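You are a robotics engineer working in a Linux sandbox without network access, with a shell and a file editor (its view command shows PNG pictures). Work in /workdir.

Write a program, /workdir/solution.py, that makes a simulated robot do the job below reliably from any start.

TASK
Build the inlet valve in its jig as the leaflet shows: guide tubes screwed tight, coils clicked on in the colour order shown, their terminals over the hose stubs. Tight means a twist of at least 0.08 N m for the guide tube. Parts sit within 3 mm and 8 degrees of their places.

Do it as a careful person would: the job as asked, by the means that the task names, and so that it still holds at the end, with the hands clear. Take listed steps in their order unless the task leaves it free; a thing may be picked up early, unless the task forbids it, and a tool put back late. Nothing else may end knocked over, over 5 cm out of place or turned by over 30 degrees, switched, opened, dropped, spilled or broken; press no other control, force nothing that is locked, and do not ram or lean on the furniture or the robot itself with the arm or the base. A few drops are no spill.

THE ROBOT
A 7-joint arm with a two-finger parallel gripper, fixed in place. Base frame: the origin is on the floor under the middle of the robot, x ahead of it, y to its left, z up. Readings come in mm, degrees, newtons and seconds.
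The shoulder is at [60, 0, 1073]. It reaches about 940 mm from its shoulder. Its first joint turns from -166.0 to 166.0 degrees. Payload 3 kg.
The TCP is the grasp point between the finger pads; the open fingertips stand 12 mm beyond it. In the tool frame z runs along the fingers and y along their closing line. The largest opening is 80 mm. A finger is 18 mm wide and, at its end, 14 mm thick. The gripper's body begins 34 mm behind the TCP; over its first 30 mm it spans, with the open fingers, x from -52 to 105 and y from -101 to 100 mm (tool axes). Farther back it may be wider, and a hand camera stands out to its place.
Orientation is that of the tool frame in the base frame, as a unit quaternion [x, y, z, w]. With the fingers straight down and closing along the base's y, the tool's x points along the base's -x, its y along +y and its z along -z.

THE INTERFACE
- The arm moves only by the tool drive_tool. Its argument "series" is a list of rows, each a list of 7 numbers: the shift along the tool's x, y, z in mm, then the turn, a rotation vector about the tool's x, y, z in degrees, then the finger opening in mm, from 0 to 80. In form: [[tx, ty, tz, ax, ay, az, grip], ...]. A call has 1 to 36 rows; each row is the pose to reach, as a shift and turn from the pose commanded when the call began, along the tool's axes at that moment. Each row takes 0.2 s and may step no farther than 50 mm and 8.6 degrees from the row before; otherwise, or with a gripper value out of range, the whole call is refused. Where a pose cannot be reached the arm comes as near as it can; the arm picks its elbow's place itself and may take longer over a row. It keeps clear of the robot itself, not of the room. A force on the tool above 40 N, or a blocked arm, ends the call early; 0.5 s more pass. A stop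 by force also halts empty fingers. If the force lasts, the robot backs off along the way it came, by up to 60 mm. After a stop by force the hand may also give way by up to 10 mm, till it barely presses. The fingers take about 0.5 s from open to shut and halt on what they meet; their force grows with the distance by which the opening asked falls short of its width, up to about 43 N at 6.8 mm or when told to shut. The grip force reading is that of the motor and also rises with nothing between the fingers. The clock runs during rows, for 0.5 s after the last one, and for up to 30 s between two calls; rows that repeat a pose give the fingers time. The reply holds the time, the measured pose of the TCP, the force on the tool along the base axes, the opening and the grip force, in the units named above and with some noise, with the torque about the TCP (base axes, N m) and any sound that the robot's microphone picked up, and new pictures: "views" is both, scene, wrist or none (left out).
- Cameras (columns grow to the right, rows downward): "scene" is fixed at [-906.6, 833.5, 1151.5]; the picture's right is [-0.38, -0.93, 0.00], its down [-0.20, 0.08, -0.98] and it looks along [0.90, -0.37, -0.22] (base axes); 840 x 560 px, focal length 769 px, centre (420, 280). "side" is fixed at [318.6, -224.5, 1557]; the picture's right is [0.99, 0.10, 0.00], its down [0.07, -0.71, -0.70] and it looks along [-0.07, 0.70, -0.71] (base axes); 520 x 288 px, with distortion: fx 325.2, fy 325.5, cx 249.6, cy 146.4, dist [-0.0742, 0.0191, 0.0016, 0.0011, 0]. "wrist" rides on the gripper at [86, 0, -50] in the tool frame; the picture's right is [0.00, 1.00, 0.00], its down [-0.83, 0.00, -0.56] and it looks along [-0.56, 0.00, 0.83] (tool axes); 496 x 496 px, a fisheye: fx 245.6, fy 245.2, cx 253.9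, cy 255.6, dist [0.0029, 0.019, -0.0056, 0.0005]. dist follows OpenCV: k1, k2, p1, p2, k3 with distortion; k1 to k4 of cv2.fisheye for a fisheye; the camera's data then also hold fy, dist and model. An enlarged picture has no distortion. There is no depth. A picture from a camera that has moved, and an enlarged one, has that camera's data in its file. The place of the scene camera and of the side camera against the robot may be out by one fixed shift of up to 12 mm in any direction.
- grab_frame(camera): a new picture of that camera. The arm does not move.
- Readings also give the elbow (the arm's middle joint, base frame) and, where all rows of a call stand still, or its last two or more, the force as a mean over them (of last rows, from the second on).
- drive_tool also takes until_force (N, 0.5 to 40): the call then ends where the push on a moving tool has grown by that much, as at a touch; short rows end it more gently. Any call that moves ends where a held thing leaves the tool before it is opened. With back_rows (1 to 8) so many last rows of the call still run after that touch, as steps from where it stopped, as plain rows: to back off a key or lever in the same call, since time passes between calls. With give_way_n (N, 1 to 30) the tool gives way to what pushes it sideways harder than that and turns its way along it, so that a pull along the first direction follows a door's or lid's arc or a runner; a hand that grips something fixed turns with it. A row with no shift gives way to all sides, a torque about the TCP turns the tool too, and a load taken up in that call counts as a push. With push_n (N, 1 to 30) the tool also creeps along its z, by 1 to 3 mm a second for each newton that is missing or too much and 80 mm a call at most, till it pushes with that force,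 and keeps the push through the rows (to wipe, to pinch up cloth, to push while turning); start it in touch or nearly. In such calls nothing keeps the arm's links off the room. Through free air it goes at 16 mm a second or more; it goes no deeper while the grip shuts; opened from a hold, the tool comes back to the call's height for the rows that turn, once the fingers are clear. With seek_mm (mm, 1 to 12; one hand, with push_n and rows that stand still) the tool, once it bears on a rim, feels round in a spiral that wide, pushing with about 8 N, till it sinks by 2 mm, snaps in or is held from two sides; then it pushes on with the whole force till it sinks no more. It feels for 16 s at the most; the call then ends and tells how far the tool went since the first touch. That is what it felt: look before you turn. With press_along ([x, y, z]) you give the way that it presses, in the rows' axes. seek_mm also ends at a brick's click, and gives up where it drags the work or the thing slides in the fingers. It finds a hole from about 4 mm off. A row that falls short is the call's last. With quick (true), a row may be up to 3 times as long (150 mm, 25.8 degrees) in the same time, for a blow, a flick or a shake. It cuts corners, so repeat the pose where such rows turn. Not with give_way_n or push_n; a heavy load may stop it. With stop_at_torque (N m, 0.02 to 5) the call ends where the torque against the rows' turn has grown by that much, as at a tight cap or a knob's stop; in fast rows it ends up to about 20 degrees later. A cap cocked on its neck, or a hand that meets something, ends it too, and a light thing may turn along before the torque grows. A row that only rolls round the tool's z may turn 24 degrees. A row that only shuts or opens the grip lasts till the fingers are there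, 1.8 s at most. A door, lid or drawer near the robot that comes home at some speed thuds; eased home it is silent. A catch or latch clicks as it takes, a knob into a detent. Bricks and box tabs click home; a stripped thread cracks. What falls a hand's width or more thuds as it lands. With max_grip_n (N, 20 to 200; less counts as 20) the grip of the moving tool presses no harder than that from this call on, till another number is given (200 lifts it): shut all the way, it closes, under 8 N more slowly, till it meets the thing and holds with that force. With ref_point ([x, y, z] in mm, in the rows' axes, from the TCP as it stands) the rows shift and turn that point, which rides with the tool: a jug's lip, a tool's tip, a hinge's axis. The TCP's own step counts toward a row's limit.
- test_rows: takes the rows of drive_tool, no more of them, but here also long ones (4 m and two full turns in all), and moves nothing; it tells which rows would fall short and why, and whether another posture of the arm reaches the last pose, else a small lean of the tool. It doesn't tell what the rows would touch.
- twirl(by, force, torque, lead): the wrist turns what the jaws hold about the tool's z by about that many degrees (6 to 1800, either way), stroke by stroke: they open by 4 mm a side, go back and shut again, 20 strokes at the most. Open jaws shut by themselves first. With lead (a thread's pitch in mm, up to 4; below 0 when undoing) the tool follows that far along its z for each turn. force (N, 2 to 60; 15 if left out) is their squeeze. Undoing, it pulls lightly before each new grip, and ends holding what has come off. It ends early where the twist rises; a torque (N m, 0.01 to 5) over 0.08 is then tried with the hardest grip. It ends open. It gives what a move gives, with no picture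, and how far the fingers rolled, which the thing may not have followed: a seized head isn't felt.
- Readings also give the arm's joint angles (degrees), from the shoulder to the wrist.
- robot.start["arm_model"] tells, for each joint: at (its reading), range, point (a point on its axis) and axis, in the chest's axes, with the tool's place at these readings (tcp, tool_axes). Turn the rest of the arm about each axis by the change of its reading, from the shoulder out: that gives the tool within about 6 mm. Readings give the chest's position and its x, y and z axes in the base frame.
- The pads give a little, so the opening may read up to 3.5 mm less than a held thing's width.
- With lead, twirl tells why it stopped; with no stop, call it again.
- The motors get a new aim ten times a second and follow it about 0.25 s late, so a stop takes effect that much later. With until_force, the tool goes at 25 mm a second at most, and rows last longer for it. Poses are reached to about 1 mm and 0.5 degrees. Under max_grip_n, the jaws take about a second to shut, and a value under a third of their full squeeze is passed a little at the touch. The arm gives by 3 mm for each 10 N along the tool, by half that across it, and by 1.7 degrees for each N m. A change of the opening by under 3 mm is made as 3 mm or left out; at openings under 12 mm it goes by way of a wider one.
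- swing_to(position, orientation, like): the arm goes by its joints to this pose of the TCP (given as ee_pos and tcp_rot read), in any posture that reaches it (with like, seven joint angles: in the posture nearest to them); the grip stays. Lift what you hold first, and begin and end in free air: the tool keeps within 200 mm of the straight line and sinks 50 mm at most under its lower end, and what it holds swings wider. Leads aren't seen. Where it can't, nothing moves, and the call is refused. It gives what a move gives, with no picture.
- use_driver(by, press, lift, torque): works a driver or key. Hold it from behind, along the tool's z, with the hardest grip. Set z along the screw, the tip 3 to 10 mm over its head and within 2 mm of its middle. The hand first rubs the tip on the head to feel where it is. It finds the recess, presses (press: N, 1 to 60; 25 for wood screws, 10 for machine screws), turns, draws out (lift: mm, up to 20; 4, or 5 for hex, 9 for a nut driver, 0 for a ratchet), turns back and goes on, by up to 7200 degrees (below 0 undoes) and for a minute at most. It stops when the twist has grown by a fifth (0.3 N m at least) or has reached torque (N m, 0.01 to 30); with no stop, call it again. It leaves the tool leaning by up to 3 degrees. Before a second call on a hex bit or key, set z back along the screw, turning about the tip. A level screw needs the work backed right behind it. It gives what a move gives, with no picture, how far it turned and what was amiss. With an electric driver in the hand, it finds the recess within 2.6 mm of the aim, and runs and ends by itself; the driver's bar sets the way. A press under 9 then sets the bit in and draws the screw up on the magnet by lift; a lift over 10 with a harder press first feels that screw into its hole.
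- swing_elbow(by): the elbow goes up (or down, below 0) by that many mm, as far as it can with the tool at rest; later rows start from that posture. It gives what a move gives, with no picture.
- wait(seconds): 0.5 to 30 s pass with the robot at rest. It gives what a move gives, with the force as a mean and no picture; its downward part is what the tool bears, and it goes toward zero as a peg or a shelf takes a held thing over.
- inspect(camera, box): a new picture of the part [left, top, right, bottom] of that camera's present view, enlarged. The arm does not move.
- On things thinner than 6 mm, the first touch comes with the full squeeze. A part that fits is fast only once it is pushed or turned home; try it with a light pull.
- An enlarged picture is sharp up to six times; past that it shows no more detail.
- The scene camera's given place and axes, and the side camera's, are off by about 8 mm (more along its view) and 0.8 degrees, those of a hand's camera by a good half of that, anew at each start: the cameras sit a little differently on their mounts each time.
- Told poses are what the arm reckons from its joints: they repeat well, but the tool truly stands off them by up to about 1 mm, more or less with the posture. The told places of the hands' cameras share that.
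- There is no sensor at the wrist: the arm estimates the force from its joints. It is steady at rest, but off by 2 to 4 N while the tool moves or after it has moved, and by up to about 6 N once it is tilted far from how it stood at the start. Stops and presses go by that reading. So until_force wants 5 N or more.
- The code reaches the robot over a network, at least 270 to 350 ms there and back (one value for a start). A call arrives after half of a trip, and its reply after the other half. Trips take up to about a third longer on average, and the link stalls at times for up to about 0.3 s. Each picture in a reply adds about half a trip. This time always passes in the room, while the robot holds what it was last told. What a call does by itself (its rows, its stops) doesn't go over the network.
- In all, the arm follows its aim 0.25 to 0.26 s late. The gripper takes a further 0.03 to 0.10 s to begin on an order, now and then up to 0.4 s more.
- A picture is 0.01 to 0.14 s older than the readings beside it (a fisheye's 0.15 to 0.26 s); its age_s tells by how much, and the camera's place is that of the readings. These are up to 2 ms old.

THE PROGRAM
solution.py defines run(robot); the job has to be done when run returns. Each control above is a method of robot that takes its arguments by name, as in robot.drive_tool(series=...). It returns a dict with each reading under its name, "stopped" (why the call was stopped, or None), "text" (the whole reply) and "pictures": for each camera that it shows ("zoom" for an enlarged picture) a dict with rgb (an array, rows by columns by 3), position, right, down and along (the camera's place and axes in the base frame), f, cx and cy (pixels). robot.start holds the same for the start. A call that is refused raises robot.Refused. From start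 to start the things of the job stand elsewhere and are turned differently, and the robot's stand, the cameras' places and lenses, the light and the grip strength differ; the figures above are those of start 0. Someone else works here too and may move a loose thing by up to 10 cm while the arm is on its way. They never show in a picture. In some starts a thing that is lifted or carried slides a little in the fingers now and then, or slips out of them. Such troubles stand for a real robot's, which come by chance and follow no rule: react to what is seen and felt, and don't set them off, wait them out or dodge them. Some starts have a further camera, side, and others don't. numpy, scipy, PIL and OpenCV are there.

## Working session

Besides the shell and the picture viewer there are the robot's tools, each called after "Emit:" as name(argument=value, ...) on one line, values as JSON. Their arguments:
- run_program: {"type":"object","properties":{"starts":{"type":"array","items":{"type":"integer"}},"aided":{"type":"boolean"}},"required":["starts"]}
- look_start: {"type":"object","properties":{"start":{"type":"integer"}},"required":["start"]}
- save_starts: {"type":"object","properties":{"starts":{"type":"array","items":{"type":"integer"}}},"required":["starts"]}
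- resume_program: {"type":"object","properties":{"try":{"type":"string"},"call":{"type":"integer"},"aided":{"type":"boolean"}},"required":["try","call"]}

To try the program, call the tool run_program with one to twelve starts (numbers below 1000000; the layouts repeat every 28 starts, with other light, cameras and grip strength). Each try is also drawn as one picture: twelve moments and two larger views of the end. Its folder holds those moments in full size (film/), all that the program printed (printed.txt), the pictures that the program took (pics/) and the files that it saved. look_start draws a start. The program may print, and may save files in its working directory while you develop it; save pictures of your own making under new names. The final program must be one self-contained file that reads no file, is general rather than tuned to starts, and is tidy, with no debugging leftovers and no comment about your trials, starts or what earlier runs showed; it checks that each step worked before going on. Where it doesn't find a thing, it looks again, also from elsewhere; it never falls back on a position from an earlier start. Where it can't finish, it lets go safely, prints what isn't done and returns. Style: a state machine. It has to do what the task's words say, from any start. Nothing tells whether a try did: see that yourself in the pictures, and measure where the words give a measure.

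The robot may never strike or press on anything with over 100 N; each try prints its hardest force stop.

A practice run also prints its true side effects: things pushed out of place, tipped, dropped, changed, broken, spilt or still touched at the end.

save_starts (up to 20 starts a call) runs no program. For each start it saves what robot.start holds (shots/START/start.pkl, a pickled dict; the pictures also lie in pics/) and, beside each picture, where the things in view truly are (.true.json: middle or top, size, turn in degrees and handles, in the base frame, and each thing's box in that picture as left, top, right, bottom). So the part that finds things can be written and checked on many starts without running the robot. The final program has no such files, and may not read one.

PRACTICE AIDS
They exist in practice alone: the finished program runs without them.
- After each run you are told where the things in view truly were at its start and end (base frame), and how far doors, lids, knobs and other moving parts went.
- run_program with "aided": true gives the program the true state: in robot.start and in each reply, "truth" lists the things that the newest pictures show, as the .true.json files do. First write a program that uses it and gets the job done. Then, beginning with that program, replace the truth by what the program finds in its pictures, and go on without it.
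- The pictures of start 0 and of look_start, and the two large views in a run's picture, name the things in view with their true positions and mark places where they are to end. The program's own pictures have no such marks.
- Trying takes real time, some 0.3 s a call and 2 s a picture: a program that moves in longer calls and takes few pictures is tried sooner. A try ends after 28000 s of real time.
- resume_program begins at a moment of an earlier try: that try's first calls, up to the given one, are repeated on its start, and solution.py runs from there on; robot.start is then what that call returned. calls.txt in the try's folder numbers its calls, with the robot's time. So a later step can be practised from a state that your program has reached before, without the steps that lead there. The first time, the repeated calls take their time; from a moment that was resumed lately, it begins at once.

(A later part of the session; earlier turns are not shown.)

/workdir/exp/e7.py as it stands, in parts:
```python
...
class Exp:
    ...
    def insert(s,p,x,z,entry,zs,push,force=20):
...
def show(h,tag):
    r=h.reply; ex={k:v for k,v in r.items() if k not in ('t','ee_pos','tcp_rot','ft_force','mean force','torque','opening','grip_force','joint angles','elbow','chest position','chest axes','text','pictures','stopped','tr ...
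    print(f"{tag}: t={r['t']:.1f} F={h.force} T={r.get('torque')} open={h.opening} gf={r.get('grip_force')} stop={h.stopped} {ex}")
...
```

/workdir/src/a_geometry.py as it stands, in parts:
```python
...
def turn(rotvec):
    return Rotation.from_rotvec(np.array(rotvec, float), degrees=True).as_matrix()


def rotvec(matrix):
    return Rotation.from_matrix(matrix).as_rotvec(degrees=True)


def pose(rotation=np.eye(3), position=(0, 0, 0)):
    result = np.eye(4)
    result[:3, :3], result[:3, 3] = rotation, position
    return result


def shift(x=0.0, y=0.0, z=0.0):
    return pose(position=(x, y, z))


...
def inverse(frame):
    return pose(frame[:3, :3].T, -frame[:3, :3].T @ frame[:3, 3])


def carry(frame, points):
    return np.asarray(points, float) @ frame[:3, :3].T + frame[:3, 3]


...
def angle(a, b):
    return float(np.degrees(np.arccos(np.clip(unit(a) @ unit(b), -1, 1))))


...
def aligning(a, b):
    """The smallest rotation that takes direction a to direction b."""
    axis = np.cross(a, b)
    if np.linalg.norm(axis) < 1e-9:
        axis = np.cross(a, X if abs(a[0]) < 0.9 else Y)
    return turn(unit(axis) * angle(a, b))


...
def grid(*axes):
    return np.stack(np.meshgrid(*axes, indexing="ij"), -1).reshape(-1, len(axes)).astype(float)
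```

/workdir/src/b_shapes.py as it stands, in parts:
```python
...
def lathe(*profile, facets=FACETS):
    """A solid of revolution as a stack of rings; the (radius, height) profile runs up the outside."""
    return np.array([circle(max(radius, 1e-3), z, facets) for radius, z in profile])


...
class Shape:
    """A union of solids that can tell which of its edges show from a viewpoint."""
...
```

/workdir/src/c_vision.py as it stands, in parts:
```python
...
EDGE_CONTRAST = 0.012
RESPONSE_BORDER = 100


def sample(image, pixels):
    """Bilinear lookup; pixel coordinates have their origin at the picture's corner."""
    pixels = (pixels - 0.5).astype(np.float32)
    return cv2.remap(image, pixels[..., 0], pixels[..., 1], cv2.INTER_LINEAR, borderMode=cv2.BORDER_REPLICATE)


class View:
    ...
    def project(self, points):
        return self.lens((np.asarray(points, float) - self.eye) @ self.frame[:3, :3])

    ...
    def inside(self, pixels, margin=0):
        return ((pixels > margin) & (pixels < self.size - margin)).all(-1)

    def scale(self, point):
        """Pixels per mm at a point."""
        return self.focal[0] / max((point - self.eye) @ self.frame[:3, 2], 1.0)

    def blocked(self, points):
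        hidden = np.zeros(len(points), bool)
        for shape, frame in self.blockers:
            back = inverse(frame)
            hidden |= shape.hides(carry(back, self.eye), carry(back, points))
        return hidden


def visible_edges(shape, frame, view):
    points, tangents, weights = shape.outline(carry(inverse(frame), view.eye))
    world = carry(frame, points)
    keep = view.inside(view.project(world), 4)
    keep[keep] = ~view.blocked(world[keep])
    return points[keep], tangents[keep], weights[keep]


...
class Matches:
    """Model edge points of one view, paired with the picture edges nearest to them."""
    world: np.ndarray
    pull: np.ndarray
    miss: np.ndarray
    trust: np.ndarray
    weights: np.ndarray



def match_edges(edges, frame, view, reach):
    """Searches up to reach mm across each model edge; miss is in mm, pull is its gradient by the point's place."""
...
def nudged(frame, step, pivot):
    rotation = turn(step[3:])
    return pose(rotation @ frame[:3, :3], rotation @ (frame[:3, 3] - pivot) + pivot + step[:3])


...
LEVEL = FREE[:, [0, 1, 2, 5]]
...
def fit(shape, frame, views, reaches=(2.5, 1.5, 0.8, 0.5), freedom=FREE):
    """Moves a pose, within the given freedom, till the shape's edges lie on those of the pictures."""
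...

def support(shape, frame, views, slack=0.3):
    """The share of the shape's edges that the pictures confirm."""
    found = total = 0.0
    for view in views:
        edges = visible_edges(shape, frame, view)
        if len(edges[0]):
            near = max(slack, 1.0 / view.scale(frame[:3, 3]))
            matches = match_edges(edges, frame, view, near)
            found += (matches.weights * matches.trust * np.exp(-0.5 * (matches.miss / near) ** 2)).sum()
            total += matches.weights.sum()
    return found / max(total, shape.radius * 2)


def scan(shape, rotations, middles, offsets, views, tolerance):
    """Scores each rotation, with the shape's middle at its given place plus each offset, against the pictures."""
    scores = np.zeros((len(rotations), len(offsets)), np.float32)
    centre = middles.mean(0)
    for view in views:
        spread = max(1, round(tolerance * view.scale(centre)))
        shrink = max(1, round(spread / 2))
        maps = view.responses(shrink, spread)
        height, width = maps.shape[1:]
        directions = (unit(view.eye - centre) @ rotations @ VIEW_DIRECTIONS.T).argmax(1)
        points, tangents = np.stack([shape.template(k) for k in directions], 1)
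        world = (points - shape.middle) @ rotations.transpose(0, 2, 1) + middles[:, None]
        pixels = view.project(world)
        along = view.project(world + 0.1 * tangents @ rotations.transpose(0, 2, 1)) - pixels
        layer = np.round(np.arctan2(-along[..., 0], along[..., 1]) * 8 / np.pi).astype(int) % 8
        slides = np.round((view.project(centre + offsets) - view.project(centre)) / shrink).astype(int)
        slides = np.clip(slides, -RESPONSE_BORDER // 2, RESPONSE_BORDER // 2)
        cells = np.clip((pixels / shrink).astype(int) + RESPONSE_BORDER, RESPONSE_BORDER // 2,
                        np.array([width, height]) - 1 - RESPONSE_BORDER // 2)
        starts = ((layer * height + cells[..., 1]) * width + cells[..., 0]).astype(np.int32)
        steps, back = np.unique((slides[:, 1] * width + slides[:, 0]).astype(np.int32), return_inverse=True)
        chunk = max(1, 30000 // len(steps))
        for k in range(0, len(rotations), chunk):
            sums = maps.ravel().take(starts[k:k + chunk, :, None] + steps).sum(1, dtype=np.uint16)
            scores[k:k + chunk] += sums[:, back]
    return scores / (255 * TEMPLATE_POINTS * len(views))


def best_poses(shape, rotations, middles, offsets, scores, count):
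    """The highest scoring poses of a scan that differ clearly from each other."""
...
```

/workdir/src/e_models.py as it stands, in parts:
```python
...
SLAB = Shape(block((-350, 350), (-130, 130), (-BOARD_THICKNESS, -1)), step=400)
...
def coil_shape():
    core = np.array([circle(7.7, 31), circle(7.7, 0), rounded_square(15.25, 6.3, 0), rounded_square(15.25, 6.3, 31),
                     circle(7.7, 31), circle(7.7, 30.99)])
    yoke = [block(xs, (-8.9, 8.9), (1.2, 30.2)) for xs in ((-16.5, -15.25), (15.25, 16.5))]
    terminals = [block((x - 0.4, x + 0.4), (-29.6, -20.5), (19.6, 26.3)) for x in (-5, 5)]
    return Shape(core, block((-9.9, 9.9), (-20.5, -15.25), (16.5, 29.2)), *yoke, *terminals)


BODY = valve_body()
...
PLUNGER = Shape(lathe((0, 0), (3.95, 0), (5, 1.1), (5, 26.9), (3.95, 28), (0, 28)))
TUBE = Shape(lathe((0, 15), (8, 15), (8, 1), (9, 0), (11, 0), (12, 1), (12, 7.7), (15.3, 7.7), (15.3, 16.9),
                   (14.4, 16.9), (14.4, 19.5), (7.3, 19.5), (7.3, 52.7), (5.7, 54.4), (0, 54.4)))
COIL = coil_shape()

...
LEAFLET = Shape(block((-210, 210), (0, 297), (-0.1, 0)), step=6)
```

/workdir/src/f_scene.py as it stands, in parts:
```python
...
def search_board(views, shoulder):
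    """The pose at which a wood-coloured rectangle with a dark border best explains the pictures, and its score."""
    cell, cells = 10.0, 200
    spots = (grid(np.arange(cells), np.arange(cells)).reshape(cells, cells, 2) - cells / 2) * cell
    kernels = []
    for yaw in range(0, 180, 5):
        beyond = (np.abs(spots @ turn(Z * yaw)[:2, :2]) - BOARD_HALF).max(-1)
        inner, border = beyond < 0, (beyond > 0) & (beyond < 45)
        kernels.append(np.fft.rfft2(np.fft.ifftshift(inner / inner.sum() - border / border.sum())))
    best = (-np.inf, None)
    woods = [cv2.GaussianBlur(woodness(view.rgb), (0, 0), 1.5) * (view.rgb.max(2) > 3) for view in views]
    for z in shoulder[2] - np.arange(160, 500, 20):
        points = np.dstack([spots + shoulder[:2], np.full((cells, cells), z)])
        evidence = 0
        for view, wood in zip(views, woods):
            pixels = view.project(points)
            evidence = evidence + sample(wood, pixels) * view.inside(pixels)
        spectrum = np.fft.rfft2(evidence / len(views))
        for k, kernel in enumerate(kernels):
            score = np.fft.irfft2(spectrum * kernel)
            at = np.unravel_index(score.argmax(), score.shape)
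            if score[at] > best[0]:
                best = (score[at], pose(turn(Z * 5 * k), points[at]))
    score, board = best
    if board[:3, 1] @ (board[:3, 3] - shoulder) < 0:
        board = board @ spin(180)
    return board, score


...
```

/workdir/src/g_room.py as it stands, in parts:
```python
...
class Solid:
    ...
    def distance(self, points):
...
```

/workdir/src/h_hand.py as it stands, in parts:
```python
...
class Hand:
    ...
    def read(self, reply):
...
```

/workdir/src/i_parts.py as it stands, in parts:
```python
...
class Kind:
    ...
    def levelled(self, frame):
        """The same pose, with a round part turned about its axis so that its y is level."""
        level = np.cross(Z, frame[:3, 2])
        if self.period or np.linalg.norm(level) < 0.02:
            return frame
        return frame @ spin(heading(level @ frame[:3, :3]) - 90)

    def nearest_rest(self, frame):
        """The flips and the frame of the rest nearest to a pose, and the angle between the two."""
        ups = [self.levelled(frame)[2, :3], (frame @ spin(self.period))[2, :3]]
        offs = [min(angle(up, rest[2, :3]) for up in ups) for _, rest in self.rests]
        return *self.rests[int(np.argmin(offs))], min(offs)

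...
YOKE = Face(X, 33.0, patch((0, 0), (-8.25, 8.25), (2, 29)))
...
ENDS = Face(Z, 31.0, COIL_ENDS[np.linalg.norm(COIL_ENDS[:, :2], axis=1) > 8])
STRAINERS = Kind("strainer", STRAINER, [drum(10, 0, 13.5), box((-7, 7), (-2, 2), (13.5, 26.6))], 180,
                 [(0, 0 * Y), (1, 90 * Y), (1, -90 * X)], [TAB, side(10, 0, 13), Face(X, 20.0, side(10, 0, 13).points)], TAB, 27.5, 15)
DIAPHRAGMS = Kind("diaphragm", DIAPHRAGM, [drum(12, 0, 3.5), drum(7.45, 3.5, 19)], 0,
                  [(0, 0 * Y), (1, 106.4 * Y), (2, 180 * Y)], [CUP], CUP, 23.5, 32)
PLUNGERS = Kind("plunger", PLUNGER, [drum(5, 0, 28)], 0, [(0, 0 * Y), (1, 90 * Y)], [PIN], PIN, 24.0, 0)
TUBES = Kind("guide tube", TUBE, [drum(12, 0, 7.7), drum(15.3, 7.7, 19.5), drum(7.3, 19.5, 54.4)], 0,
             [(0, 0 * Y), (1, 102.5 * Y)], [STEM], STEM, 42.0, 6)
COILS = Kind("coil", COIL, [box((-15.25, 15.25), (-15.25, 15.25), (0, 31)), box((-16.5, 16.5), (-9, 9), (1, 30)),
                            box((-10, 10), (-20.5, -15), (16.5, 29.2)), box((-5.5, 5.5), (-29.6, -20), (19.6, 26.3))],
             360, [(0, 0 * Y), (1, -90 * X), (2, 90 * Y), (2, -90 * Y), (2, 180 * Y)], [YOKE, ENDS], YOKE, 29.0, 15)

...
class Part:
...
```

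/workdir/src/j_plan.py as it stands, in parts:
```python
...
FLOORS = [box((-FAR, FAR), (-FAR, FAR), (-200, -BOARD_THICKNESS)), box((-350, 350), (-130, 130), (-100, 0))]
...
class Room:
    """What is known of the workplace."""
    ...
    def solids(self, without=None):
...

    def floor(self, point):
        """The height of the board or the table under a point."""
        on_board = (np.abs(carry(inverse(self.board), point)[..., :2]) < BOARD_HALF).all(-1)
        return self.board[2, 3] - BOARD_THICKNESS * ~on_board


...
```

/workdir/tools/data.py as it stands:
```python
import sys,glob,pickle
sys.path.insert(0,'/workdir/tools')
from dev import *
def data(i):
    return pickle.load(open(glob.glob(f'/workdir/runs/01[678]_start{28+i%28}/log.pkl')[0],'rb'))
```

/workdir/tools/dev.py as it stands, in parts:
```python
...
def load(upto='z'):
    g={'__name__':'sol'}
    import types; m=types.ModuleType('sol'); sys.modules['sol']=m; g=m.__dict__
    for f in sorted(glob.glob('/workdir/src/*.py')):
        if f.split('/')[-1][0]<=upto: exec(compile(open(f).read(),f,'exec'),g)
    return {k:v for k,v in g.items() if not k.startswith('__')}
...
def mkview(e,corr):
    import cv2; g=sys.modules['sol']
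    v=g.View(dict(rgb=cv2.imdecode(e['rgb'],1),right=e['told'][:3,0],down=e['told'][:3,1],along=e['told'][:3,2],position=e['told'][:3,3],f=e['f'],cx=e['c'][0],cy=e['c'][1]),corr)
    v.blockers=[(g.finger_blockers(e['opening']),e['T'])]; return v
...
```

View /workdir/tmp/a.png

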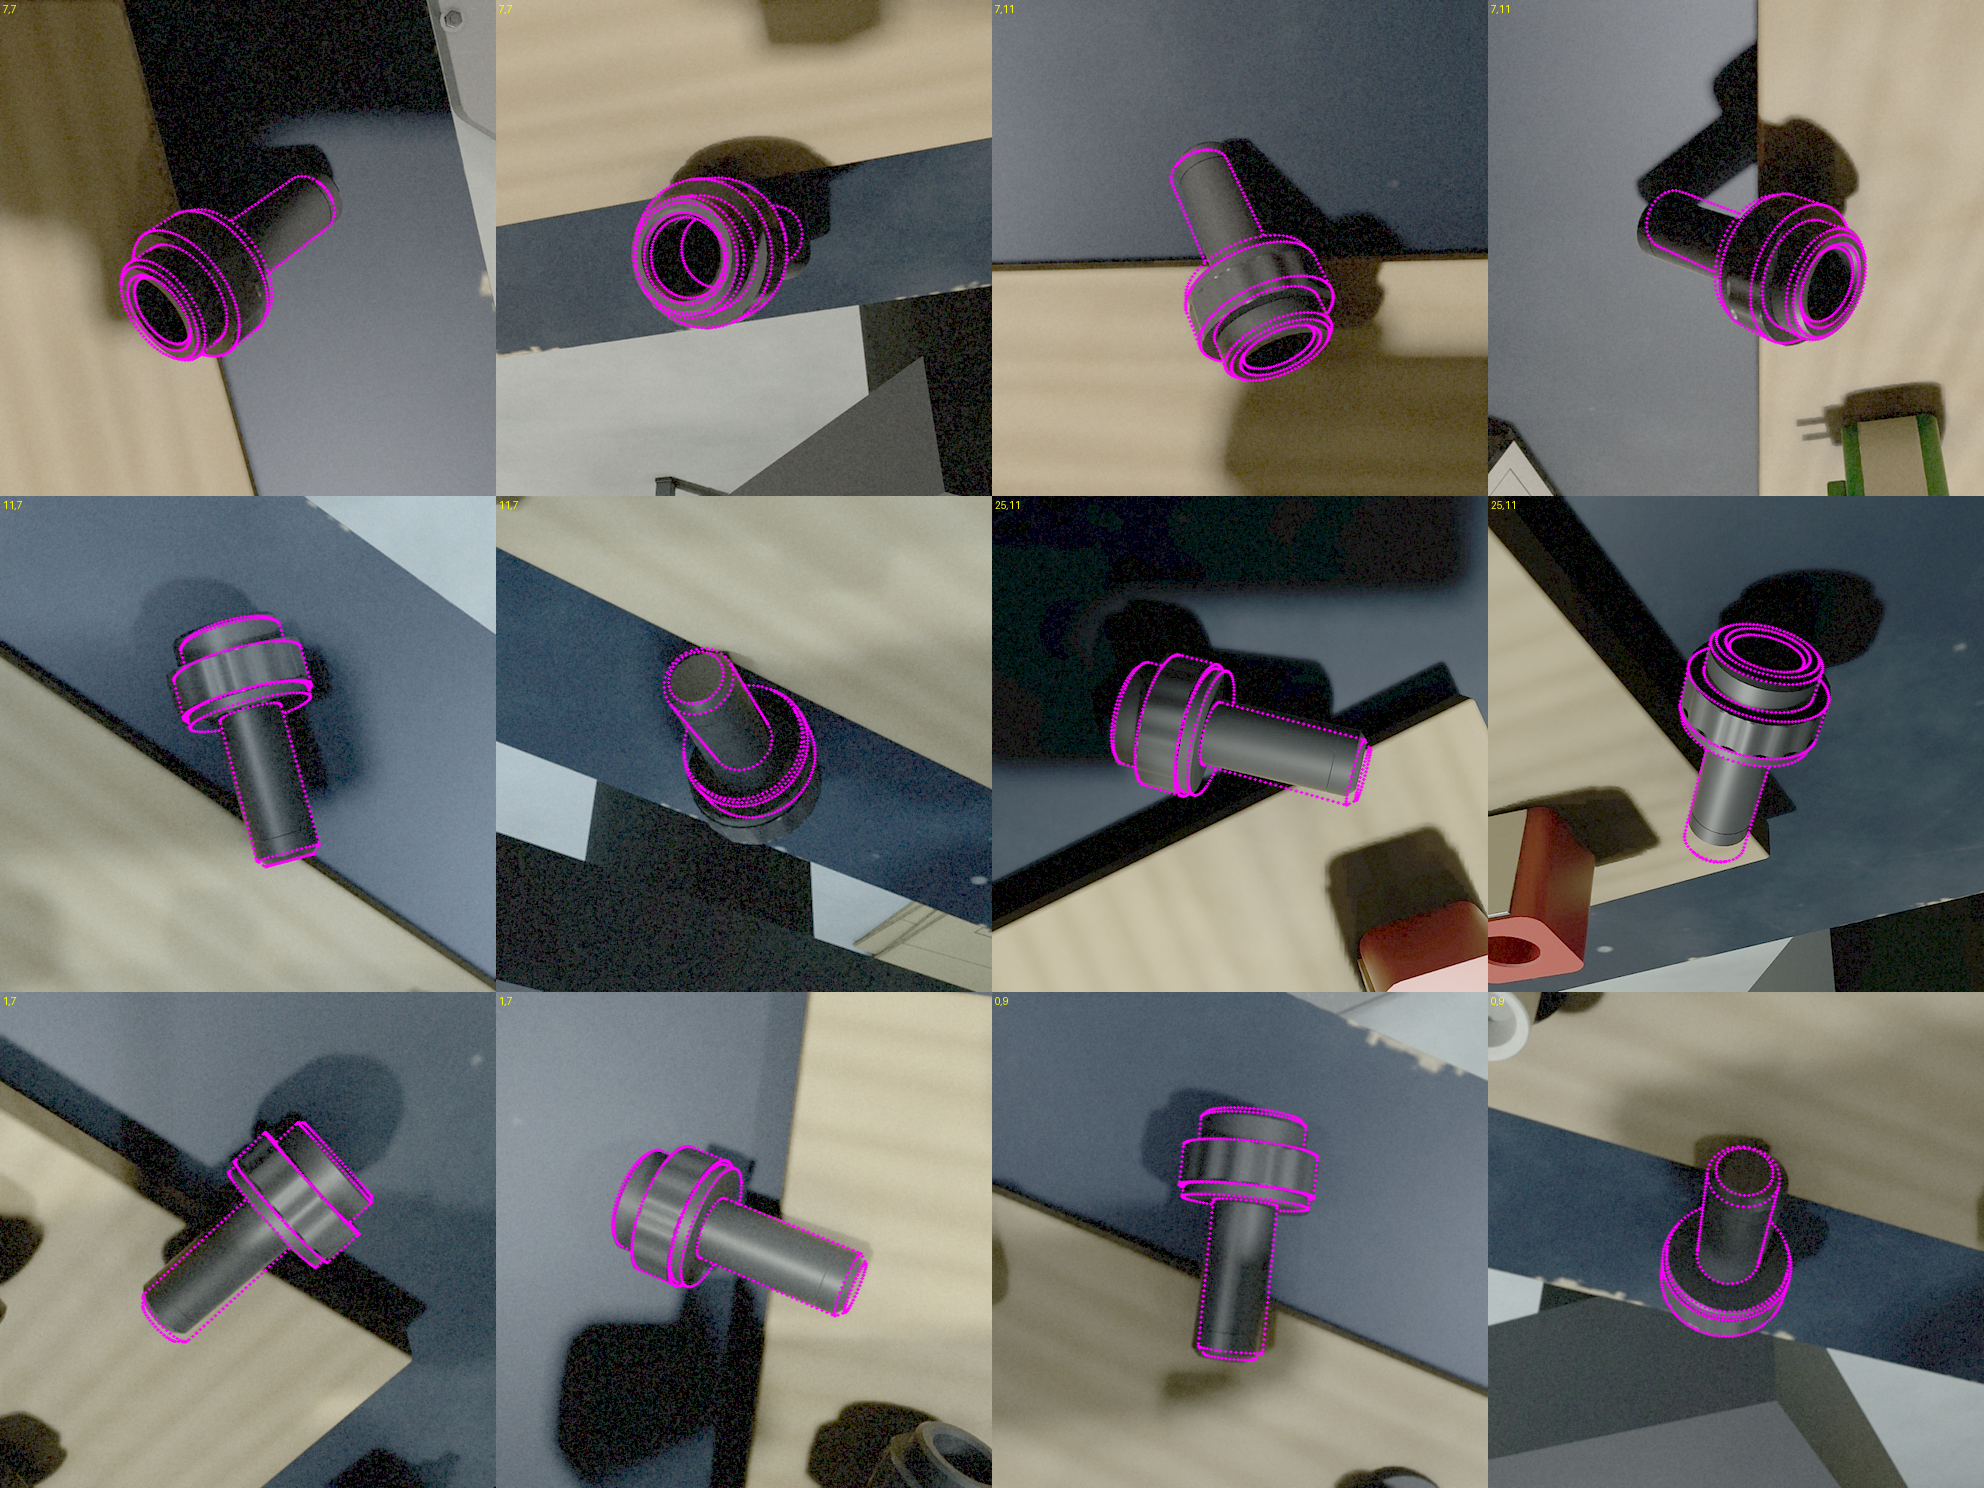

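```bash
cd /workdir; python3 - <<'E'
s=open('src/c_vision.py').read()
old=s[s.index("def support(shape"):s.index("def scan(shape")]
new='''def confirmed(shape, frame, views, slack=0.3):
    """The length of the shape's edges that the pictures confirm, and the length that should show."""
    found = total = 0.0
    for view in views:
        edges = visible_edges(shape, frame, view)
        if len(edges[0]):
            near = max(slack, 1.0 / view.scale(frame[:3, 3]))
            matches = match_edges(edges, frame, view, near)
            found += (matches.weights * matches.trust * np.exp(-0.5 * (matches.miss / near) ** 2)).sum()
            total += matches.weights.sum()
    return found, total


def support(shape, frame, views, slack=0.3):
    """The share of the shape's edges that the pictures confirm."""
    found, total = confirmed(shape, frame, views, slack)
    return found / max(total, shape.radius * 2)


def evidence(shape, frame, views, slack=0.3):
    """The confirmed edge length beyond chance: of two poses, the one that explains more has more."""
    found, total = confirmed(shape, frame, views, slack)
    return found - CHANCE * total


'''
s=s.replace(old,new).replace("RESPONSE_BORDER = 100\n","RESPONSE_BORDER = 100\nCHANCE = 0.2\n").replace("    weights: np.ndarray\n\n\n\n","    weights: np.ndarray\n\n\n")
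open('src/c_vision.py','w').write(s)
s=open('src/f_scene.py').read()
s=s.replace("evidence = 0\n","seen = 0\n").replace("evidence = evidence + sample","seen = seen + sample").replace("rfft2(evidence /","rfft2(seen /")
open('src/f_scene.py','w').write(s)
E
cat > tmp/r6.py <<'E'
import sys; sys.path.insert(0,'tools')
from data import *; globals().update(load())
o={**pickle.load(open('tmp/ra.pkl','rb')),**pickle.load(open('tmp/rb.pkl','rb'))}
M={'old':TUBE,
 'simple':Shape(lathe((0,15),(8.2,15),(8.2,0.2),(11.9,0.2),(11.9,7.7),(15.3,7.7),(15.3,16.9),(14.4,19.5),(7.3,19.5),(7.3,52.7),(5.7,54.4),(0,54.4))),
 'simple2':Shape(lathe((0,15),(8.2,15),(8.2,0.2),(11.9,0.2),(11.9,7.7),(15.2,7.7),(15.2,16.9),(14.7,19.5),(7.3,19.5),(7.3,52.9),(6.9,53.8),(6.0,54.3),(0,54.4)))}
def polish(shape,F,views):
    mid=carry(F,shape.middle)
    rots=np.array([F[:3,:3]@turn([a,b,0]) for a,b in grid(np.arange(-12,13,3),np.arange(-12,13,3))])
    st=np.arange(-5,5.1,1.0); off=grid(st,st,st); mids=np.tile(mid,(len(rots),1))
    sc=scan(shape,rots,mids,off,views,.7)
    c=[F]
    for r in np.argsort(-sc.max(1))[:4]:
        c.append(pose(rots[r],mid+off[sc[r].argmax()]-rots[r]@shape.middle))
    return max((fit(shape,f,views,(1.2,.7,.5)) for f in c),key=lambda f:evidence(shape,f,views))
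res={}
for i in range(int(sys.argv[1]),28,2):
    D=data(i); room=Room(D['B'])
    for (a,j),r in o.items():
        if a!=i or r['kind']!='guide tube' or (i,j)==(20,9): continue
        views=[mkview(e,D['correction']) for e in D['log'] if e['tag']==f'part {j}']
        for v in views: v.blockers+=[(BODY,room.body),(SLAB,room.board)]
        c=np.array(r['true']['centre'])+D['bias']
        for n,S in M.items():
            t=time.time(); F=polish(S,r['F'],views)
            res[n,i,j]=np.r_[carry(F,S.middle)-c,angle(F[:3,2],Z)-r['true']['tilt'],support(S,F,views),time.time()-t]
pickle.dump(res,open(f'tmp/r6_{sys.argv[1]}.pkl','wb'))
E
export OMP_NUM_THREADS=1 OPENBLAS_NUM_THREADS=1; (python3 tmp/r6.py 0 & python3 tmp/r6.py 1; wait); python3 - <<'E'
import pickle,numpy as np
np.set_printoptions(precision=2,suppress=True,linewidth=170)
r={**pickle.load(open('/workdir/tmp/r6_0.pkl','rb')),**pickle.load(open('/workdir/tmp/r6_1.pkl','rb'))}
for n in ('old','simple','simple2'):
    A=np.array([v for k,v in r.items() if k[0]==n]); print(n,A.mean(0),A.std(0),A[:,4].min())
    for k,v in r.items():
        if k[0]==n and (abs(v[3])>2.5 or np.linalg.norm(v[:3])>2.5): print('  ',k,v)
E
```

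```text
old [-0.17  0.13 -0.61 -0.4   0.58  0.38] [0.52 0.71 0.81 0.73 0.06 0.03] 0.4195676120701344
   ('old', 22, 7) [ 0.32 -0.12 -0.35 -2.94  0.54  0.39]
   ('old', 3, 11) [ 0.48 -0.38 -0.31 -2.53  0.56  0.37]
   ('old', 19, 9) [-1.06 -0.6  -2.99  0.65  0.59  0.41]
simple [-0.17  0.11 -0.66 -0.19  0.58  0.21] [0.52 0.7  0.84 0.66 0.06 0.02] 0.3905061561967178
   ('simple', 19, 9) [-0.6  -0.93 -3.07 -0.11  0.66  0.24]
simple2 [-0.18  0.1  -0.69 -0.03  0.56  0.2 ] [0.52 0.7  0.81 0.83 0.06 0.02] 0.38751265553034
   ('simple2', 6, 11) [-0.32 -0.41 -2.63  0.36  0.6   0.2 ]
   ('simple2', 19, 9) [-0.84 -0.89 -3.19  0.81  0.59  0.21]
   ('simple2', 27, 11) [ 0.04  0.81 -0.18 -2.63  0.5   0.24]
```

```bash
cd /workdir; python3 - <<'E'
s=open('src/e_models.py').read()
old=s[s.index("TUBE = Shape"):s.index("COIL = coil_shape()")]
s=s.replace(old,'''TUBE = Shape(lathe((0, 15), (8.2, 15), (8.2, 0.2), (11.9, 0.2), (11.9, 7.7), (15.3, 7.7), (15.3, 16.9), (14.4, 19.5),
                   (7.3, 19.5), (7.3, 52.7), (5.7, 54.4), (0, 54.4)))
''')
open('src/e_models.py','w').write(s)
s=open('src/i_parts.py').read()
s=s.replace('''             360, [(0, 0 * Y), (1, -90 * X), (2, 90 * Y), (2, -90 * Y), (2, 180 * Y)], [YOKE, ENDS], YOKE, 29.0, 15)''',
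'''             360, [(0, 0 * Y), (1, -90 * X), (1, 53 * X), (2, 90 * Y), (2, -90 * Y), (2, 180 * Y)],
             [YOKE, ENDS], YOKE, 29.0, 15)''')
open('src/i_parts.py','w').write(s)
s=open('src/j_plan.py').read()
s=s.replace('''    def floor(self, point):''','''    def footing(self, kind, frame, without=None):
        """By how much a part at a pose would float above everything, or (below 0) sink into something."""
        points = carry(frame, kind.shape.corners)
        return min(solid.distance(points).min() for solid in self.solids(without))

    def floor(self, point):''')
open('src/j_plan.py','w').write(s)
E
cat > src/k_sight.py <<'E'
# ---------------------------------------------------------------------------------------------------------------------
# Recognising parts
# ---------------------------------------------------------------------------------------------------------------------

CUBE_TURNS = [shift(z=15.5) @ pose(rotation) @ shift(z=-15.5) for rotation in Rotation.create_group("O").as_matrix()]
PATCH = 60.0


def tint(rgb, colour):
    """From 0 to 1, how clearly each pixel has the colour."""
    red, green, blue = np.moveaxis(np.log(cv2.GaussianBlur(rgb.astype(np.float32), (0, 0), 1.0) + 25), -1, 0)
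    excess = {"red": red - np.maximum(green, blue) - 0.2, "green": green - np.maximum(red, blue) - 0.12,
              "blue": blue - np.maximum(red, green) - 0.25, "yellow": np.minimum(red, green) - blue - 0.4}
    return np.clip(excess[colour] / 0.1, 0, 1)


def resting_poses(kind, room, point, span, step):
    """Rotations and middles of every way in which the part can rest flat near a point."""
    rotations, middles = [], []
    for floor in np.unique(room.floor(point + grid([-span, 0, span], [-span, 0, span], [0]))):
        for _, rest in kind.rests:
            plain = not kind.period and abs(rest[2, 2]) > 0.99
            for yaw in [0] if plain else range(0, 360, step):
                rotations.append(turn(Z * yaw) @ rest[:3, :3])
                middles.append([*point[:2], floor + carry(rest, kind.shape.middle)[2]])
    return np.array(rotations), np.array(middles)


class Recogniser:
    """Finds the pose of one part in pictures of it."""

    def __init__(self, part, views, room):
        self.part, self.kind, self.shape, self.views, self.room = part, part.kind, part.kind.shape, views, room

    def merit(self, frame, slack=0.3):
        """The evidence for a pose, less where the part would float or sink."""
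        doubt = max(abs(self.room.footing(self.kind, frame, self.part)) - 2, 0)
        return max(evidence(self.shape, frame, self.views, slack), 1) / (1 + (doubt / 4) ** 2)

    def best_fit(self, frames, reaches=(2.2, 1.2, 0.7)):
        return max((fit(self.shape, frame, self.views, reaches) for frame in frames), key=self.merit)

    def best_scanned(self, rotations, middles, offsets, tolerance, count):
        scores = scan(self.shape, rotations, middles, offsets, self.views, tolerance)
        return best_poses(self.shape, rotations, middles, offsets, scores, count)

    def resting(self, point, span):
        steps = np.arange(-span, span + 0.1, 1.5)
        return self.best_scanned(*resting_poses(self.kind, self.room, point, span + 10, 10), grid(steps, steps, [0]),
                                 1.0, 4)

    def leaning(self, point):
        rotations, steps = self.kind.orientations, np.arange(-7.5, 7.6, 2.5)
        return self.best_scanned(rotations, np.tile(point, (len(rotations), 1)), grid(steps, steps, steps), 1.5, 5)

    def polished(self, frame):
        """The best of the poses close to a fitted one."""
        tilts, steps = np.arange(-12, 13, 3), np.arange(-5, 5.1)
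        rotations, offsets = frame[:3, :3] @ turn(grid(tilts, tilts, [0])), grid(steps, steps, steps)
        middle = carry(frame, self.shape.middle)
        scores = scan(self.shape, rotations, np.tile(middle, (len(rotations), 1)), offsets, self.views, 0.7)
        nearby = [pose(rotations[k], middle + offsets[scores[k].argmax()] - rotations[k] @ self.shape.middle)
                  for k in np.argsort(-scores.max(1))[:4]]
        return self.best_fit([frame] + nearby, (1.2, 0.7, 0.5))

    def settled(self, frame):
        """A pose that is nearly one of the part's rests, made exactly so."""
        frame = self.kind.levelled(frame)
        _, rest, off = self.kind.nearest_rest(frame)
        middle = carry(frame, self.shape.middle)
        if off > 6 or abs(middle[2] - self.room.floor(middle) - carry(rest, self.shape.middle)[2]) > 2.5:
            return frame
        up = min((rest[2, :3], rest[2, :3] @ turn(Z * self.kind.period)), key=lambda v: angle(v, frame[2, :3]))
        level = nudged(frame, np.r_[0, 0, 0, rotvec(aligning(frame[:3, :3] @ up, Z))], middle)
        level = fit(self.shape, level, self.views, (0.8, 0.5), LEVEL)
        return level if self.merit(level) > 0.85 * self.merit(frame) else frame

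    def locate(self, span):
        """The part's pose within span mm of where it is thought to be, and its support."""
        frame = self.best_fit(self.resting(self.part.middle, span) + [self.part.frame])
        score = support(self.shape, frame, self.views)
        if score < 0.6 or self.kind.nearest_rest(frame)[2] > 4:
            centre = carry(frame, self.shape.middle) if score > 0.4 else self.part.middle
            frame = self.best_fit([frame] + self.leaning(centre))
        if self.kind is COILS:
            turns = sorted((frame @ about for about in CUBE_TURNS), key=lambda turned: -self.merit(turned, 0.6))
            frame = self.best_fit([frame] + turns[:4])
        frame = self.settled(self.polished(frame))
        return frame, support(self.shape, frame, self.views)


def coloured_places(colour, views, room, spots):
    """The places among the patches where the pictures agree most on a colour, the best first."""
    cell, steps = 3.0, np.arange(-PATCH / 2 - 15, PATCH / 2 + 15.1, 3.0)
    tints = [tint(view.rgb, colour) for view in views]
    found = []
    for spot in spots:
        points = spot + grid(steps, steps, [0]) @ room.board[:3, :3].T
        points[:, 2] = room.floor(points) + 13
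        total, seen = np.zeros(len(points)), np.full(len(points), 0.5)
        for view, tinted in zip(views, tints):
            pixels = view.project(points)
            if view.inside(pixels).any() and not view.blocked(spot[None] + 20 * Z)[0]:
                total += sample(tinted, pixels[None])[0] * view.inside(pixels)
                seen += view.inside(pixels)
        share = cv2.GaussianBlur(((total / seen) ** 2).reshape(len(steps), -1), (0, 0), 8 / cell,
                                 borderType=cv2.BORDER_CONSTANT).ravel()
        found.append((share.max(), points[share.argmax()]))
    return [point for share, point in sorted(found, key=lambda entry: -entry[0]) if share > 0.01]


def clearest_views(views, spot, count):
    """The views that show a whole patch best."""
    points = spot + grid([-PATCH / 2, 0, PATCH / 2], [-PATCH / 2, 0, PATCH / 2], [3, 22])
    rated = [(3 * view.blocked(points).mean() - view.scale(spot) + angle(view.eye - spot, Z) / 100, view)
             for view in views if view.inside(view.project(points)).mean() > 0.9]
    return [view for _, view in sorted(rated, key=lambda entry: entry[0])[:count]]


def outlined_poses(kind, views, room, spots):
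    """The poses on the patches at which the pictures show the part's outline and nothing known is, the best first."""
    steps = np.arange(-PATCH / 2 + 1.25, PATCH / 2, 2.5)
    offsets = grid(steps, steps, [0]) @ room.board[:3, :3].T
    things = room.solids()[len(FLOORS):]
    found = []
    for spot in spots:
        clear = clearest_views(views, spot, 3)
        if len(clear) > 1:
            rotations, middles = resting_poses(kind, room, spot, PATCH, 12)
            scores = scan(kind.shape, rotations, middles, offsets, clear, 1.6)
            places = spot + offsets
            places[:, 2] = room.floor(places) + 6
            scores[:, np.min([thing.distance(places) for thing in things], 0) < 4] = 0
            for _ in range(3):
                r, o = np.unravel_index(scores.argmax(), scores.shape)
                frame = pose(rotations[r], middles[r] + offsets[o] - rotations[r] @ kind.shape.middle)
                found.append((scores[r, o], frame, clear))
                scores[:, np.linalg.norm(offsets - offsets[o], axis=1) < 10] = 0
    rated = []
    for _, frame, clear in sorted(found, key=lambda entry: -entry[0])[:30]:
        part = Part(kind, frame)
        frame = Recogniser(part, clear, room).best_fit([frame], (3, 2, 1.2))
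        doubt = max(abs(room.footing(kind, frame)) - 2.5, 0)
        rated.append((support(kind.shape, frame, clear) / (1 + (doubt / 5) ** 2), frame))
    return sorted(rated, key=lambda entry: -entry[0])


E
cat > tmp/d2.py <<'E'
import sys; sys.path.insert(0,'tools')
from data import *; globals().update(load())
KINDS={'strainer':STRAINERS,'diaphragm':DIAPHRAGMS,'plunger':PLUNGERS,'tube':TUBES,'coil':COILS}
o={**pickle.load(open('tmp/ra.pkl','rb')),**pickle.load(open('tmp/rb.pkl','rb'))}
def near(D,m,name):
    ds=[np.linalg.norm((np.array(t['centre'])+D['bias']-m)[:2])+1000*(name not in t['name']) for t in D['truth']]; k=int(np.argmin(ds)); return k,ds[k]
for i in map(int,sys.argv[1:]):
    D=data(i); room=Room(D['B']); room.leaflet=D['L']
    views=[mkview(e,D['correction']) for e in D['log'] if e['tag'].startswith('tile')]
    for v in views: v.blockers+=[(BODY,room.body),(SLAB,room.board),(LEAFLET,room.leaflet)]
    spots=carry(room.board,grid(np.arange(-390,391,60),np.arange(-165,166,60)+10,[0]))
    line=f'== {i} '; t=time.time()
    def add(j,k):
        room.parts.append(Part(k,o[i,j]['F']))
        for v in views: v.blockers.append((k.shape,o[i,j]['F']))
    for col,name in (('red','red'),('green','green'),('blue','blue'),('yellow','strainer')):
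        ps=coloured_places(col,views,room,spots); j,d=near(D,ps[0],name); line+=f'{col}:{d:.0f} '; add(j,STRAINERS if col=='yellow' else COILS)
    line+=f'{time.time()-t:.0f}s'
    for n in ('tube','diaphragm','plunger'):
        t=time.time(); k=KINDS[n]; c=outlined_poses(k,views,room,spots); got=[]; line+=f'\n   {n} {time.time()-t:.0f}s '; false=[]
        for s,f in c:
            m=carry(f,k.shape.middle)
            if any(so.distance(m)<3 for p in room.parts for so in p.solids) or any(np.linalg.norm(m-q)<8 for q in false): continue
            j,d=near(D,m,n)
            if d<12 and j not in got: got.append(j); add(j,k); line+=f'{s:.2f}:{d:.0f} '
            else:
                b=carry(inverse(D['B']),m); false.append(m); line+=f'[{s:.2f} {b[0]:.0f},{b[1]:.0f}] '
                if len(got)==3 or len(false)>5: break
        if len(got)<3:
            line+=' MISSING '+str([(j,carry(inverse(D['B']),t['centre']).round()) for j,t in enumerate(D['truth']) if n in t['name'] and j not in got])
    print(line,flush=True)
E
export OMP_NUM_THREADS=1 OPENBLAS_NUM_THREADS=1; (python3 tmp/d2.py $(seq 0 13) > tmp/o1 & python3 tmp/d2.py $(seq 14 27) >tmp/o2; wait); cat tmp/o1 tmp/o2 | tr -d '\n' | sed 's/==/\n/g; s/  */ /g'
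```

```text
 0 red:5 green:4 blue:16 yellow:1 3s tube 6s 0.55:0 0.45:1 [0.20 49,-154] [0.19 76,-129] [0.19 50,-163] [0.18 79,-155] [0.13 242,-48] [0.09 374,65] MISSING [(9, array([ 60., -143., 5.]))] diaphragm 4s 0.62:1 0.61:1 0.55:1 [0.38 61,-161] plunger 4s 0.64:0 0.63:1 0.58:1 [0.47 238,-74] 
 1 red:5 green:7 blue:6 yellow:2 3s tube 6s 0.58:1 0.51:1 0.23:1 [0.23 361,-91] diaphragm 4s 0.60:1 0.58:0 0.50:0 [0.38 -244,-141] plunger 4s 0.70:1 0.68:1 0.57:0 [0.54 -296,-120] 
 2 red:4 green:7 blue:33 yellow:1 3s tube 6s 0.46:2 0.46:1 0.39:1 [0.25 127,-129] diaphragm 4s 0.54:0 0.52:2 [0.41 319,141] 0.40:1 [0.39 331,139] plunger 4s 0.53:1 0.52:1 [0.40 -289,-118] [0.38 356,115] [0.38 -301,-118] 0.38:2 [0.35 155,-99] 
 3 red:3 green:3 blue:13 yellow:1 4s tube 6s 0.49:1 0.38:1 [0.23 -58,-104] [0.22 361,-116] [0.21 357,105] [0.18 378,78] [0.16 376,91] [0.11 30,96] MISSING [(9, array([361., 85., 4.]))] diaphragm 4s 0.69:1 0.59:1 0.57:1 [0.41 -313,-126] plunger 4s 0.62:1 [0.52 -298,-120] [0.48 -288,-119] 0.46:2 [0.42 -307,-118] [0.37 -274,-118] [0.35 355,116] [0.34 350,89] MISSING [(5, array([-358., -13., -1.]))]
 4 red:16 green:15 blue:13 yellow:1 3s tube 6s 0.52:1 0.51:1 0.41:0 [0.18 159,14] diaphragm 4s 0.56:1 0.54:1 0.48:1 [0.35 -307,-125] plunger 4s 0.58:1 [0.51 -321,-119] [0.50 -309,-119] [0.49 -296,-118] [0.43 51,79] [0.42 -271,-118] [0.41 355,-117] MISSING [(3, array([-332., -38., 13.])), (5, array([-67., 111., 13.]))]
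 5 red:7 green:18 blue:4 yellow:4 3s tube 6s 0.52:1 0.29:2 [0.27 407,73] [0.21 416,71] [0.20 378,-66] [0.19 366,-66] [0.19 -24,54] [0.18 407,56] MISSING [(9, array([430., 69., -0.]))] diaphragm 4s 0.51:2 0.51:1 0.46:1 [0.29 396,73] plunger 4s 0.66:1 0.63:1 0.54:2 [0.54 352,-113] 
 6 red:3 green:12 blue:19 yellow:4 3s tube 6s 0.55:0 0.48:2 0.47:1 [0.21 -86,-93] diaphragm 4s 0.56:1 0.51:1 [0.51 323,142] 0.47:2 [0.44 339,141] plunger 4s 0.52:2 0.46:1 [0.45 354,-82] 0.44:1 [0.43 352,119] 
 7 red:0 green:13 blue:18 yellow:3 3s tube 6s 0.28:1 0.27:10 0.27:4 [0.24 147,-134] diaphragm 4s 0.68:2 0.61:1 0.59:2 [0.38 -270,-124] plunger 4s 0.74:1 0.73:2 0.58:2 [0.55 -270,-120] 
 8 red:13 green:5 blue:18 yellow:5 3s tube 5s 0.38:1 0.34:2 0.27:1 [0.20 379,108] diaphragm 4s 0.40:2 [0.32 70,140] 0.31:1 [0.31 102,141] 0.27:3 [0.26 107,-121] plunger 4s 0.43:2 0.42:2 [0.39 -305,-114] [0.37 -228,-58] [0.36 2,-39] [0.35 -321,-114] [0.35 11,114] [0.33 228,-13] MISSING [(5, array([-90., 109., 14.]))]
 9 red:5 green:8 blue:13 yellow:2 3s tube 6s 0.55:0 0.50:1 [0.21 -267,-96] [0.21 87,-157] [0.20 316,113] [0.20 -277,-99] [0.19 314,125] 0.17:8 [0.16 124,-143] diaphragm 4s 0.62:0 0.60:0 0.51:1 [0.38 -301,-120] plunger 4s 0.66:0 0.62:0 0.60:0 [0.46 353,116] 
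 10 red:13 green:14 blue:16 yellow:2 3s tube 5s 0.59:0 0.39:1 0.38:1 [0.22 198,-101] diaphragm 3s 0.68:0 0.67:1 0.64:1 [0.32 319,140] plunger 4s 0.67:1 0.60:0 0.59:1 [0.48 -129,125] 
 11 red:7 green:17 blue:18 yellow:2 3s tube 6s 0.52:1 0.33:3 [0.22 -69,159] [0.22 192,126] [0.22 173,-169] [0.20 417,71] [0.20 413,60] [0.19 -91,159] MISSING [(11, array([206., 142., 6.]))] diaphragm 4s 0.56:2 0.55:1 0.54:1 [0.47 126,14] plunger 4s 0.76:2 0.58:2 [0.57 281,106] [0.55 -325,-119] 0.55:4 [0.53 -309,-118] 
 12 red:13 green:10 blue:13 yellow:2 3s tube 6s 0.59:1 0.59:0 0.59:1 [0.22 328,167] diaphragm 4s 0.73:0 0.69:0 0.62:1 [0.36 -61,143] plunger 4s 0.65:0 0.63:1 0.57:3 [0.51 -322,-119] 
 13 red:19 green:6 blue:20 yellow:3 3s tube 6s 0.50:1 0.37:1 0.36:2 [0.24 -293,-100] diaphragm 4s 0.67:1 0.53:0 0.45:1 [0.33 -271,-119] plunger 4s [0.58 -18,126] 0.52:2 0.51:3 0.51:3 [0.46 -277,-121] 
 14 red:3 green:15 blue:23 yellow:1 3s tube 6s 0.60:1 0.45:1 [0.24 384,-41] [0.22 361,84] [0.19 365,174] [0.19 358,-17] [0.19 344,173] [0.18 382,-56] MISSING [(7, array([337., 186., -1.]))] diaphragm 4s 0.69:1 0.66:0 0.56:1 [0.36 119,-143] plunger 4s 0.65:1 0.62:0 0.56:2 [0.52 -297,-119] 
 15 red:7 green:5 blue:2 yellow:6 3s tube 6s 0.50:1 0.47:1 0.35:4 [0.26 -142,93] diaphragm 4s 0.61:1 0.59:2 0.58:2 [0.44 63,143] plunger 4s 0.74:1 0.58:1 [0.45 353,-116] [0.42 -277,-120] [0.41 -170,95] 0.39:6 [0.37 -266,-121] 
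 16 red:4 green:4 blue:19 yellow:2 4s tube 7s 0.61:1 0.56:1 0.52:0 [0.20 111,66] diaphragm 4s 0.69:1 0.60:1 [0.44 104,142] 0.42:1 [0.34 61,144] plunger 4s 0.72:1 0.62:0 [0.46 -252,-119] 0.42:5 [0.41 -322,-119] 
 17 red:3 green:6 blue:6 yellow:5 3s tube 6s 0.53:1 0.41:1 [0.22 326,3] [0.20 89,56] [0.18 314,166] [0.16 -419,-149] [0.16 -312,-146] [0.14 -402,-139] MISSING [(9, array([ 44., 162., -2.]))] diaphragm 4s 0.66:1 0.66:1 0.61:1 [0.36 301,145] plunger 4s 0.62:1 0.62:1 [0.49 -321,-120] [0.49 -286,-120] [0.48 354,-114] [0.47 -271,-120] [0.47 -298,-120] 0.40:1 [0.39 354,-100] 
 18 red:14 green:4 blue:25 yellow:1 3s tube 6s 0.57:1 0.53:0 0.33:3 [0.33 76,-141] diaphragm 4s 0.76:1 0.57:1 [0.36 336,138] [0.32 310,138] [0.29 85,-142] [0.27 327,137] [0.26 -88,-142] [0.25 -301,-117] MISSING [(2, array([-277., -103., 9.]))] plunger 4s 0.67:2 [0.57 -298,-117] [0.52 179,56] 0.52:2 [0.47 236,-136] [0.46 -325,-118] [0.45 -281,-118] [0.43 -352,-30] MISSING [(3, array([-29., 143., -10.]))]
 19 red:11 green:15 blue:14 yellow:2 4s tube 6s 0.59:2 0.55:2 0.53:2 [0.24 359,60] diaphragm 4s 0.72:1 0.60:2 0.58:2 [0.43 -247,-118] plunger 4s [0.64 -323,-119] 0.63:3 [0.58 -300,-119] 0.57:2 0.56:2 [0.55 -288,-119] 
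 20 red:6 green:5 blue:3 yellow:2 3s tube 6s 0.48:1 0.48:1 0.42:0 [0.22 303,136] diaphragm 4s 0.65:1 0.62:0 0.52:1 [0.33 -287,-124] plunger 4s 0.69:0 0.59:1 0.56:0 [0.52 353,-116] 
 21 red:1 green:16 blue:13 yellow:2 3s tube 6s 0.58:1 0.27:7 [0.27 120,172] 0.22:10 [0.18 364,93] diaphragm 4s 0.65:0 0.62:0 0.61:0 [0.37 343,106] plunger 4s 0.63:1 0.58:0 [0.49 -279,-120] [0.46 -299,-120] [0.45 -289,-120] [0.43 353,115] [0.43 -324,-120] [0.43 269,-178] MISSING [(3, array([ 62., -70., 13.]))]
 22 red:3 green:15 blue:14 yellow:0 3s tube 6s 0.51:0 0.43:1 0.42:1 [0.24 -132,-156] diaphragm 4s 0.62:0 0.46:1 [0.41 317,154] [0.39 65,141] [0.38 -62,143] [0.36 -86,141] [0.34 85,141] [0.34 103,141] MISSING [(4, array([-294., -94., 10.]))] plunger 4s 0.63:0 0.60:1 [0.52 -107,-111] 0.51:0 [0.47 -274,-117] 
 23 red:18 green:3 blue:7 yellow:1 3s tube 6s 0.48:1 0.42:1 0.42:1 [0.21 147,-42] diaphragm 4s 0.49:1 0.45:1 0.43:1 [0.28 262,142] plunger 4s 0.64:3 0.58:2 0.50:1 [0.44 -299,-118] 
 24 red:14 green:2 blue:25 yellow:3 3s tube 6s 0.54:1 0.52:1 0.25:6 [0.18 192,134] diaphragm 3s 0.58:2 [0.35 127,19] 0.35:2 [0.34 271,139] [0.33 127,9] [0.29 -298,-127] [0.27 -278,-125] [0.25 46,-168] MISSING [(0, array([-227., -142., 1.]))] plunger 4s 0.71:1 0.58:1 0.54:1 [0.46 -271,-119] 
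 25 red:9 green:2 blue:8 yellow:5 3s tube 6s 0.51:0 0.47:1 [0.22 -306,-113] [0.22 224,21] 0.21:5 [0.21 135,113] diaphragm 4s 0.59:1 0.45:1 [0.32 -52,59] [0.31 -119,19] [0.29 151,113] [0.27 -301,-116] [0.27 -268,-116] [0.26 -317,-116] MISSING [(2, array([ 2., -141., 1.]))] plunger 4s 0.69:0 0.65:1 0.53:1 [0.53 -287,-118] 
 26 red:1 green:14 blue:14 yellow:4 3s tube 6s 0.52:1 0.51:1 0.35:1 [0.27 400,130] diaphragm 4s 0.41:3 [0.36 -288,-123] [0.35 397,122] 0.35:3 [0.32 314,-158] [0.30 -269,-121] [0.29 369,116] [0.28 364,111] MISSING [(2, array([-360., 122., -0.]))] plunger 4s 0.64:1 0.62:1 [0.55 -302,-117] [0.52 -318,-117] [0.42 -274,-119] 0.40:0 [0.38 -251,-119] 
 27 red:12 green:13 blue:10 yellow:4 3s tube 6s 0.56:1 0.44:2 0.43:0 [0.26 237,-152] diaphragm 4s 0.66:2 0.55:2 0.55:2 [0.44 125,-14] plunger 4s 0.70:2 0.52:3 [0.50 -296,-118] [0.47 -271,-118] [0.46 -284,-119] [0.44 354,-113] [0.42 354,-64] [0.42 354,-48] MISSING [(1, array([ 117., -126., 13.]))]
```

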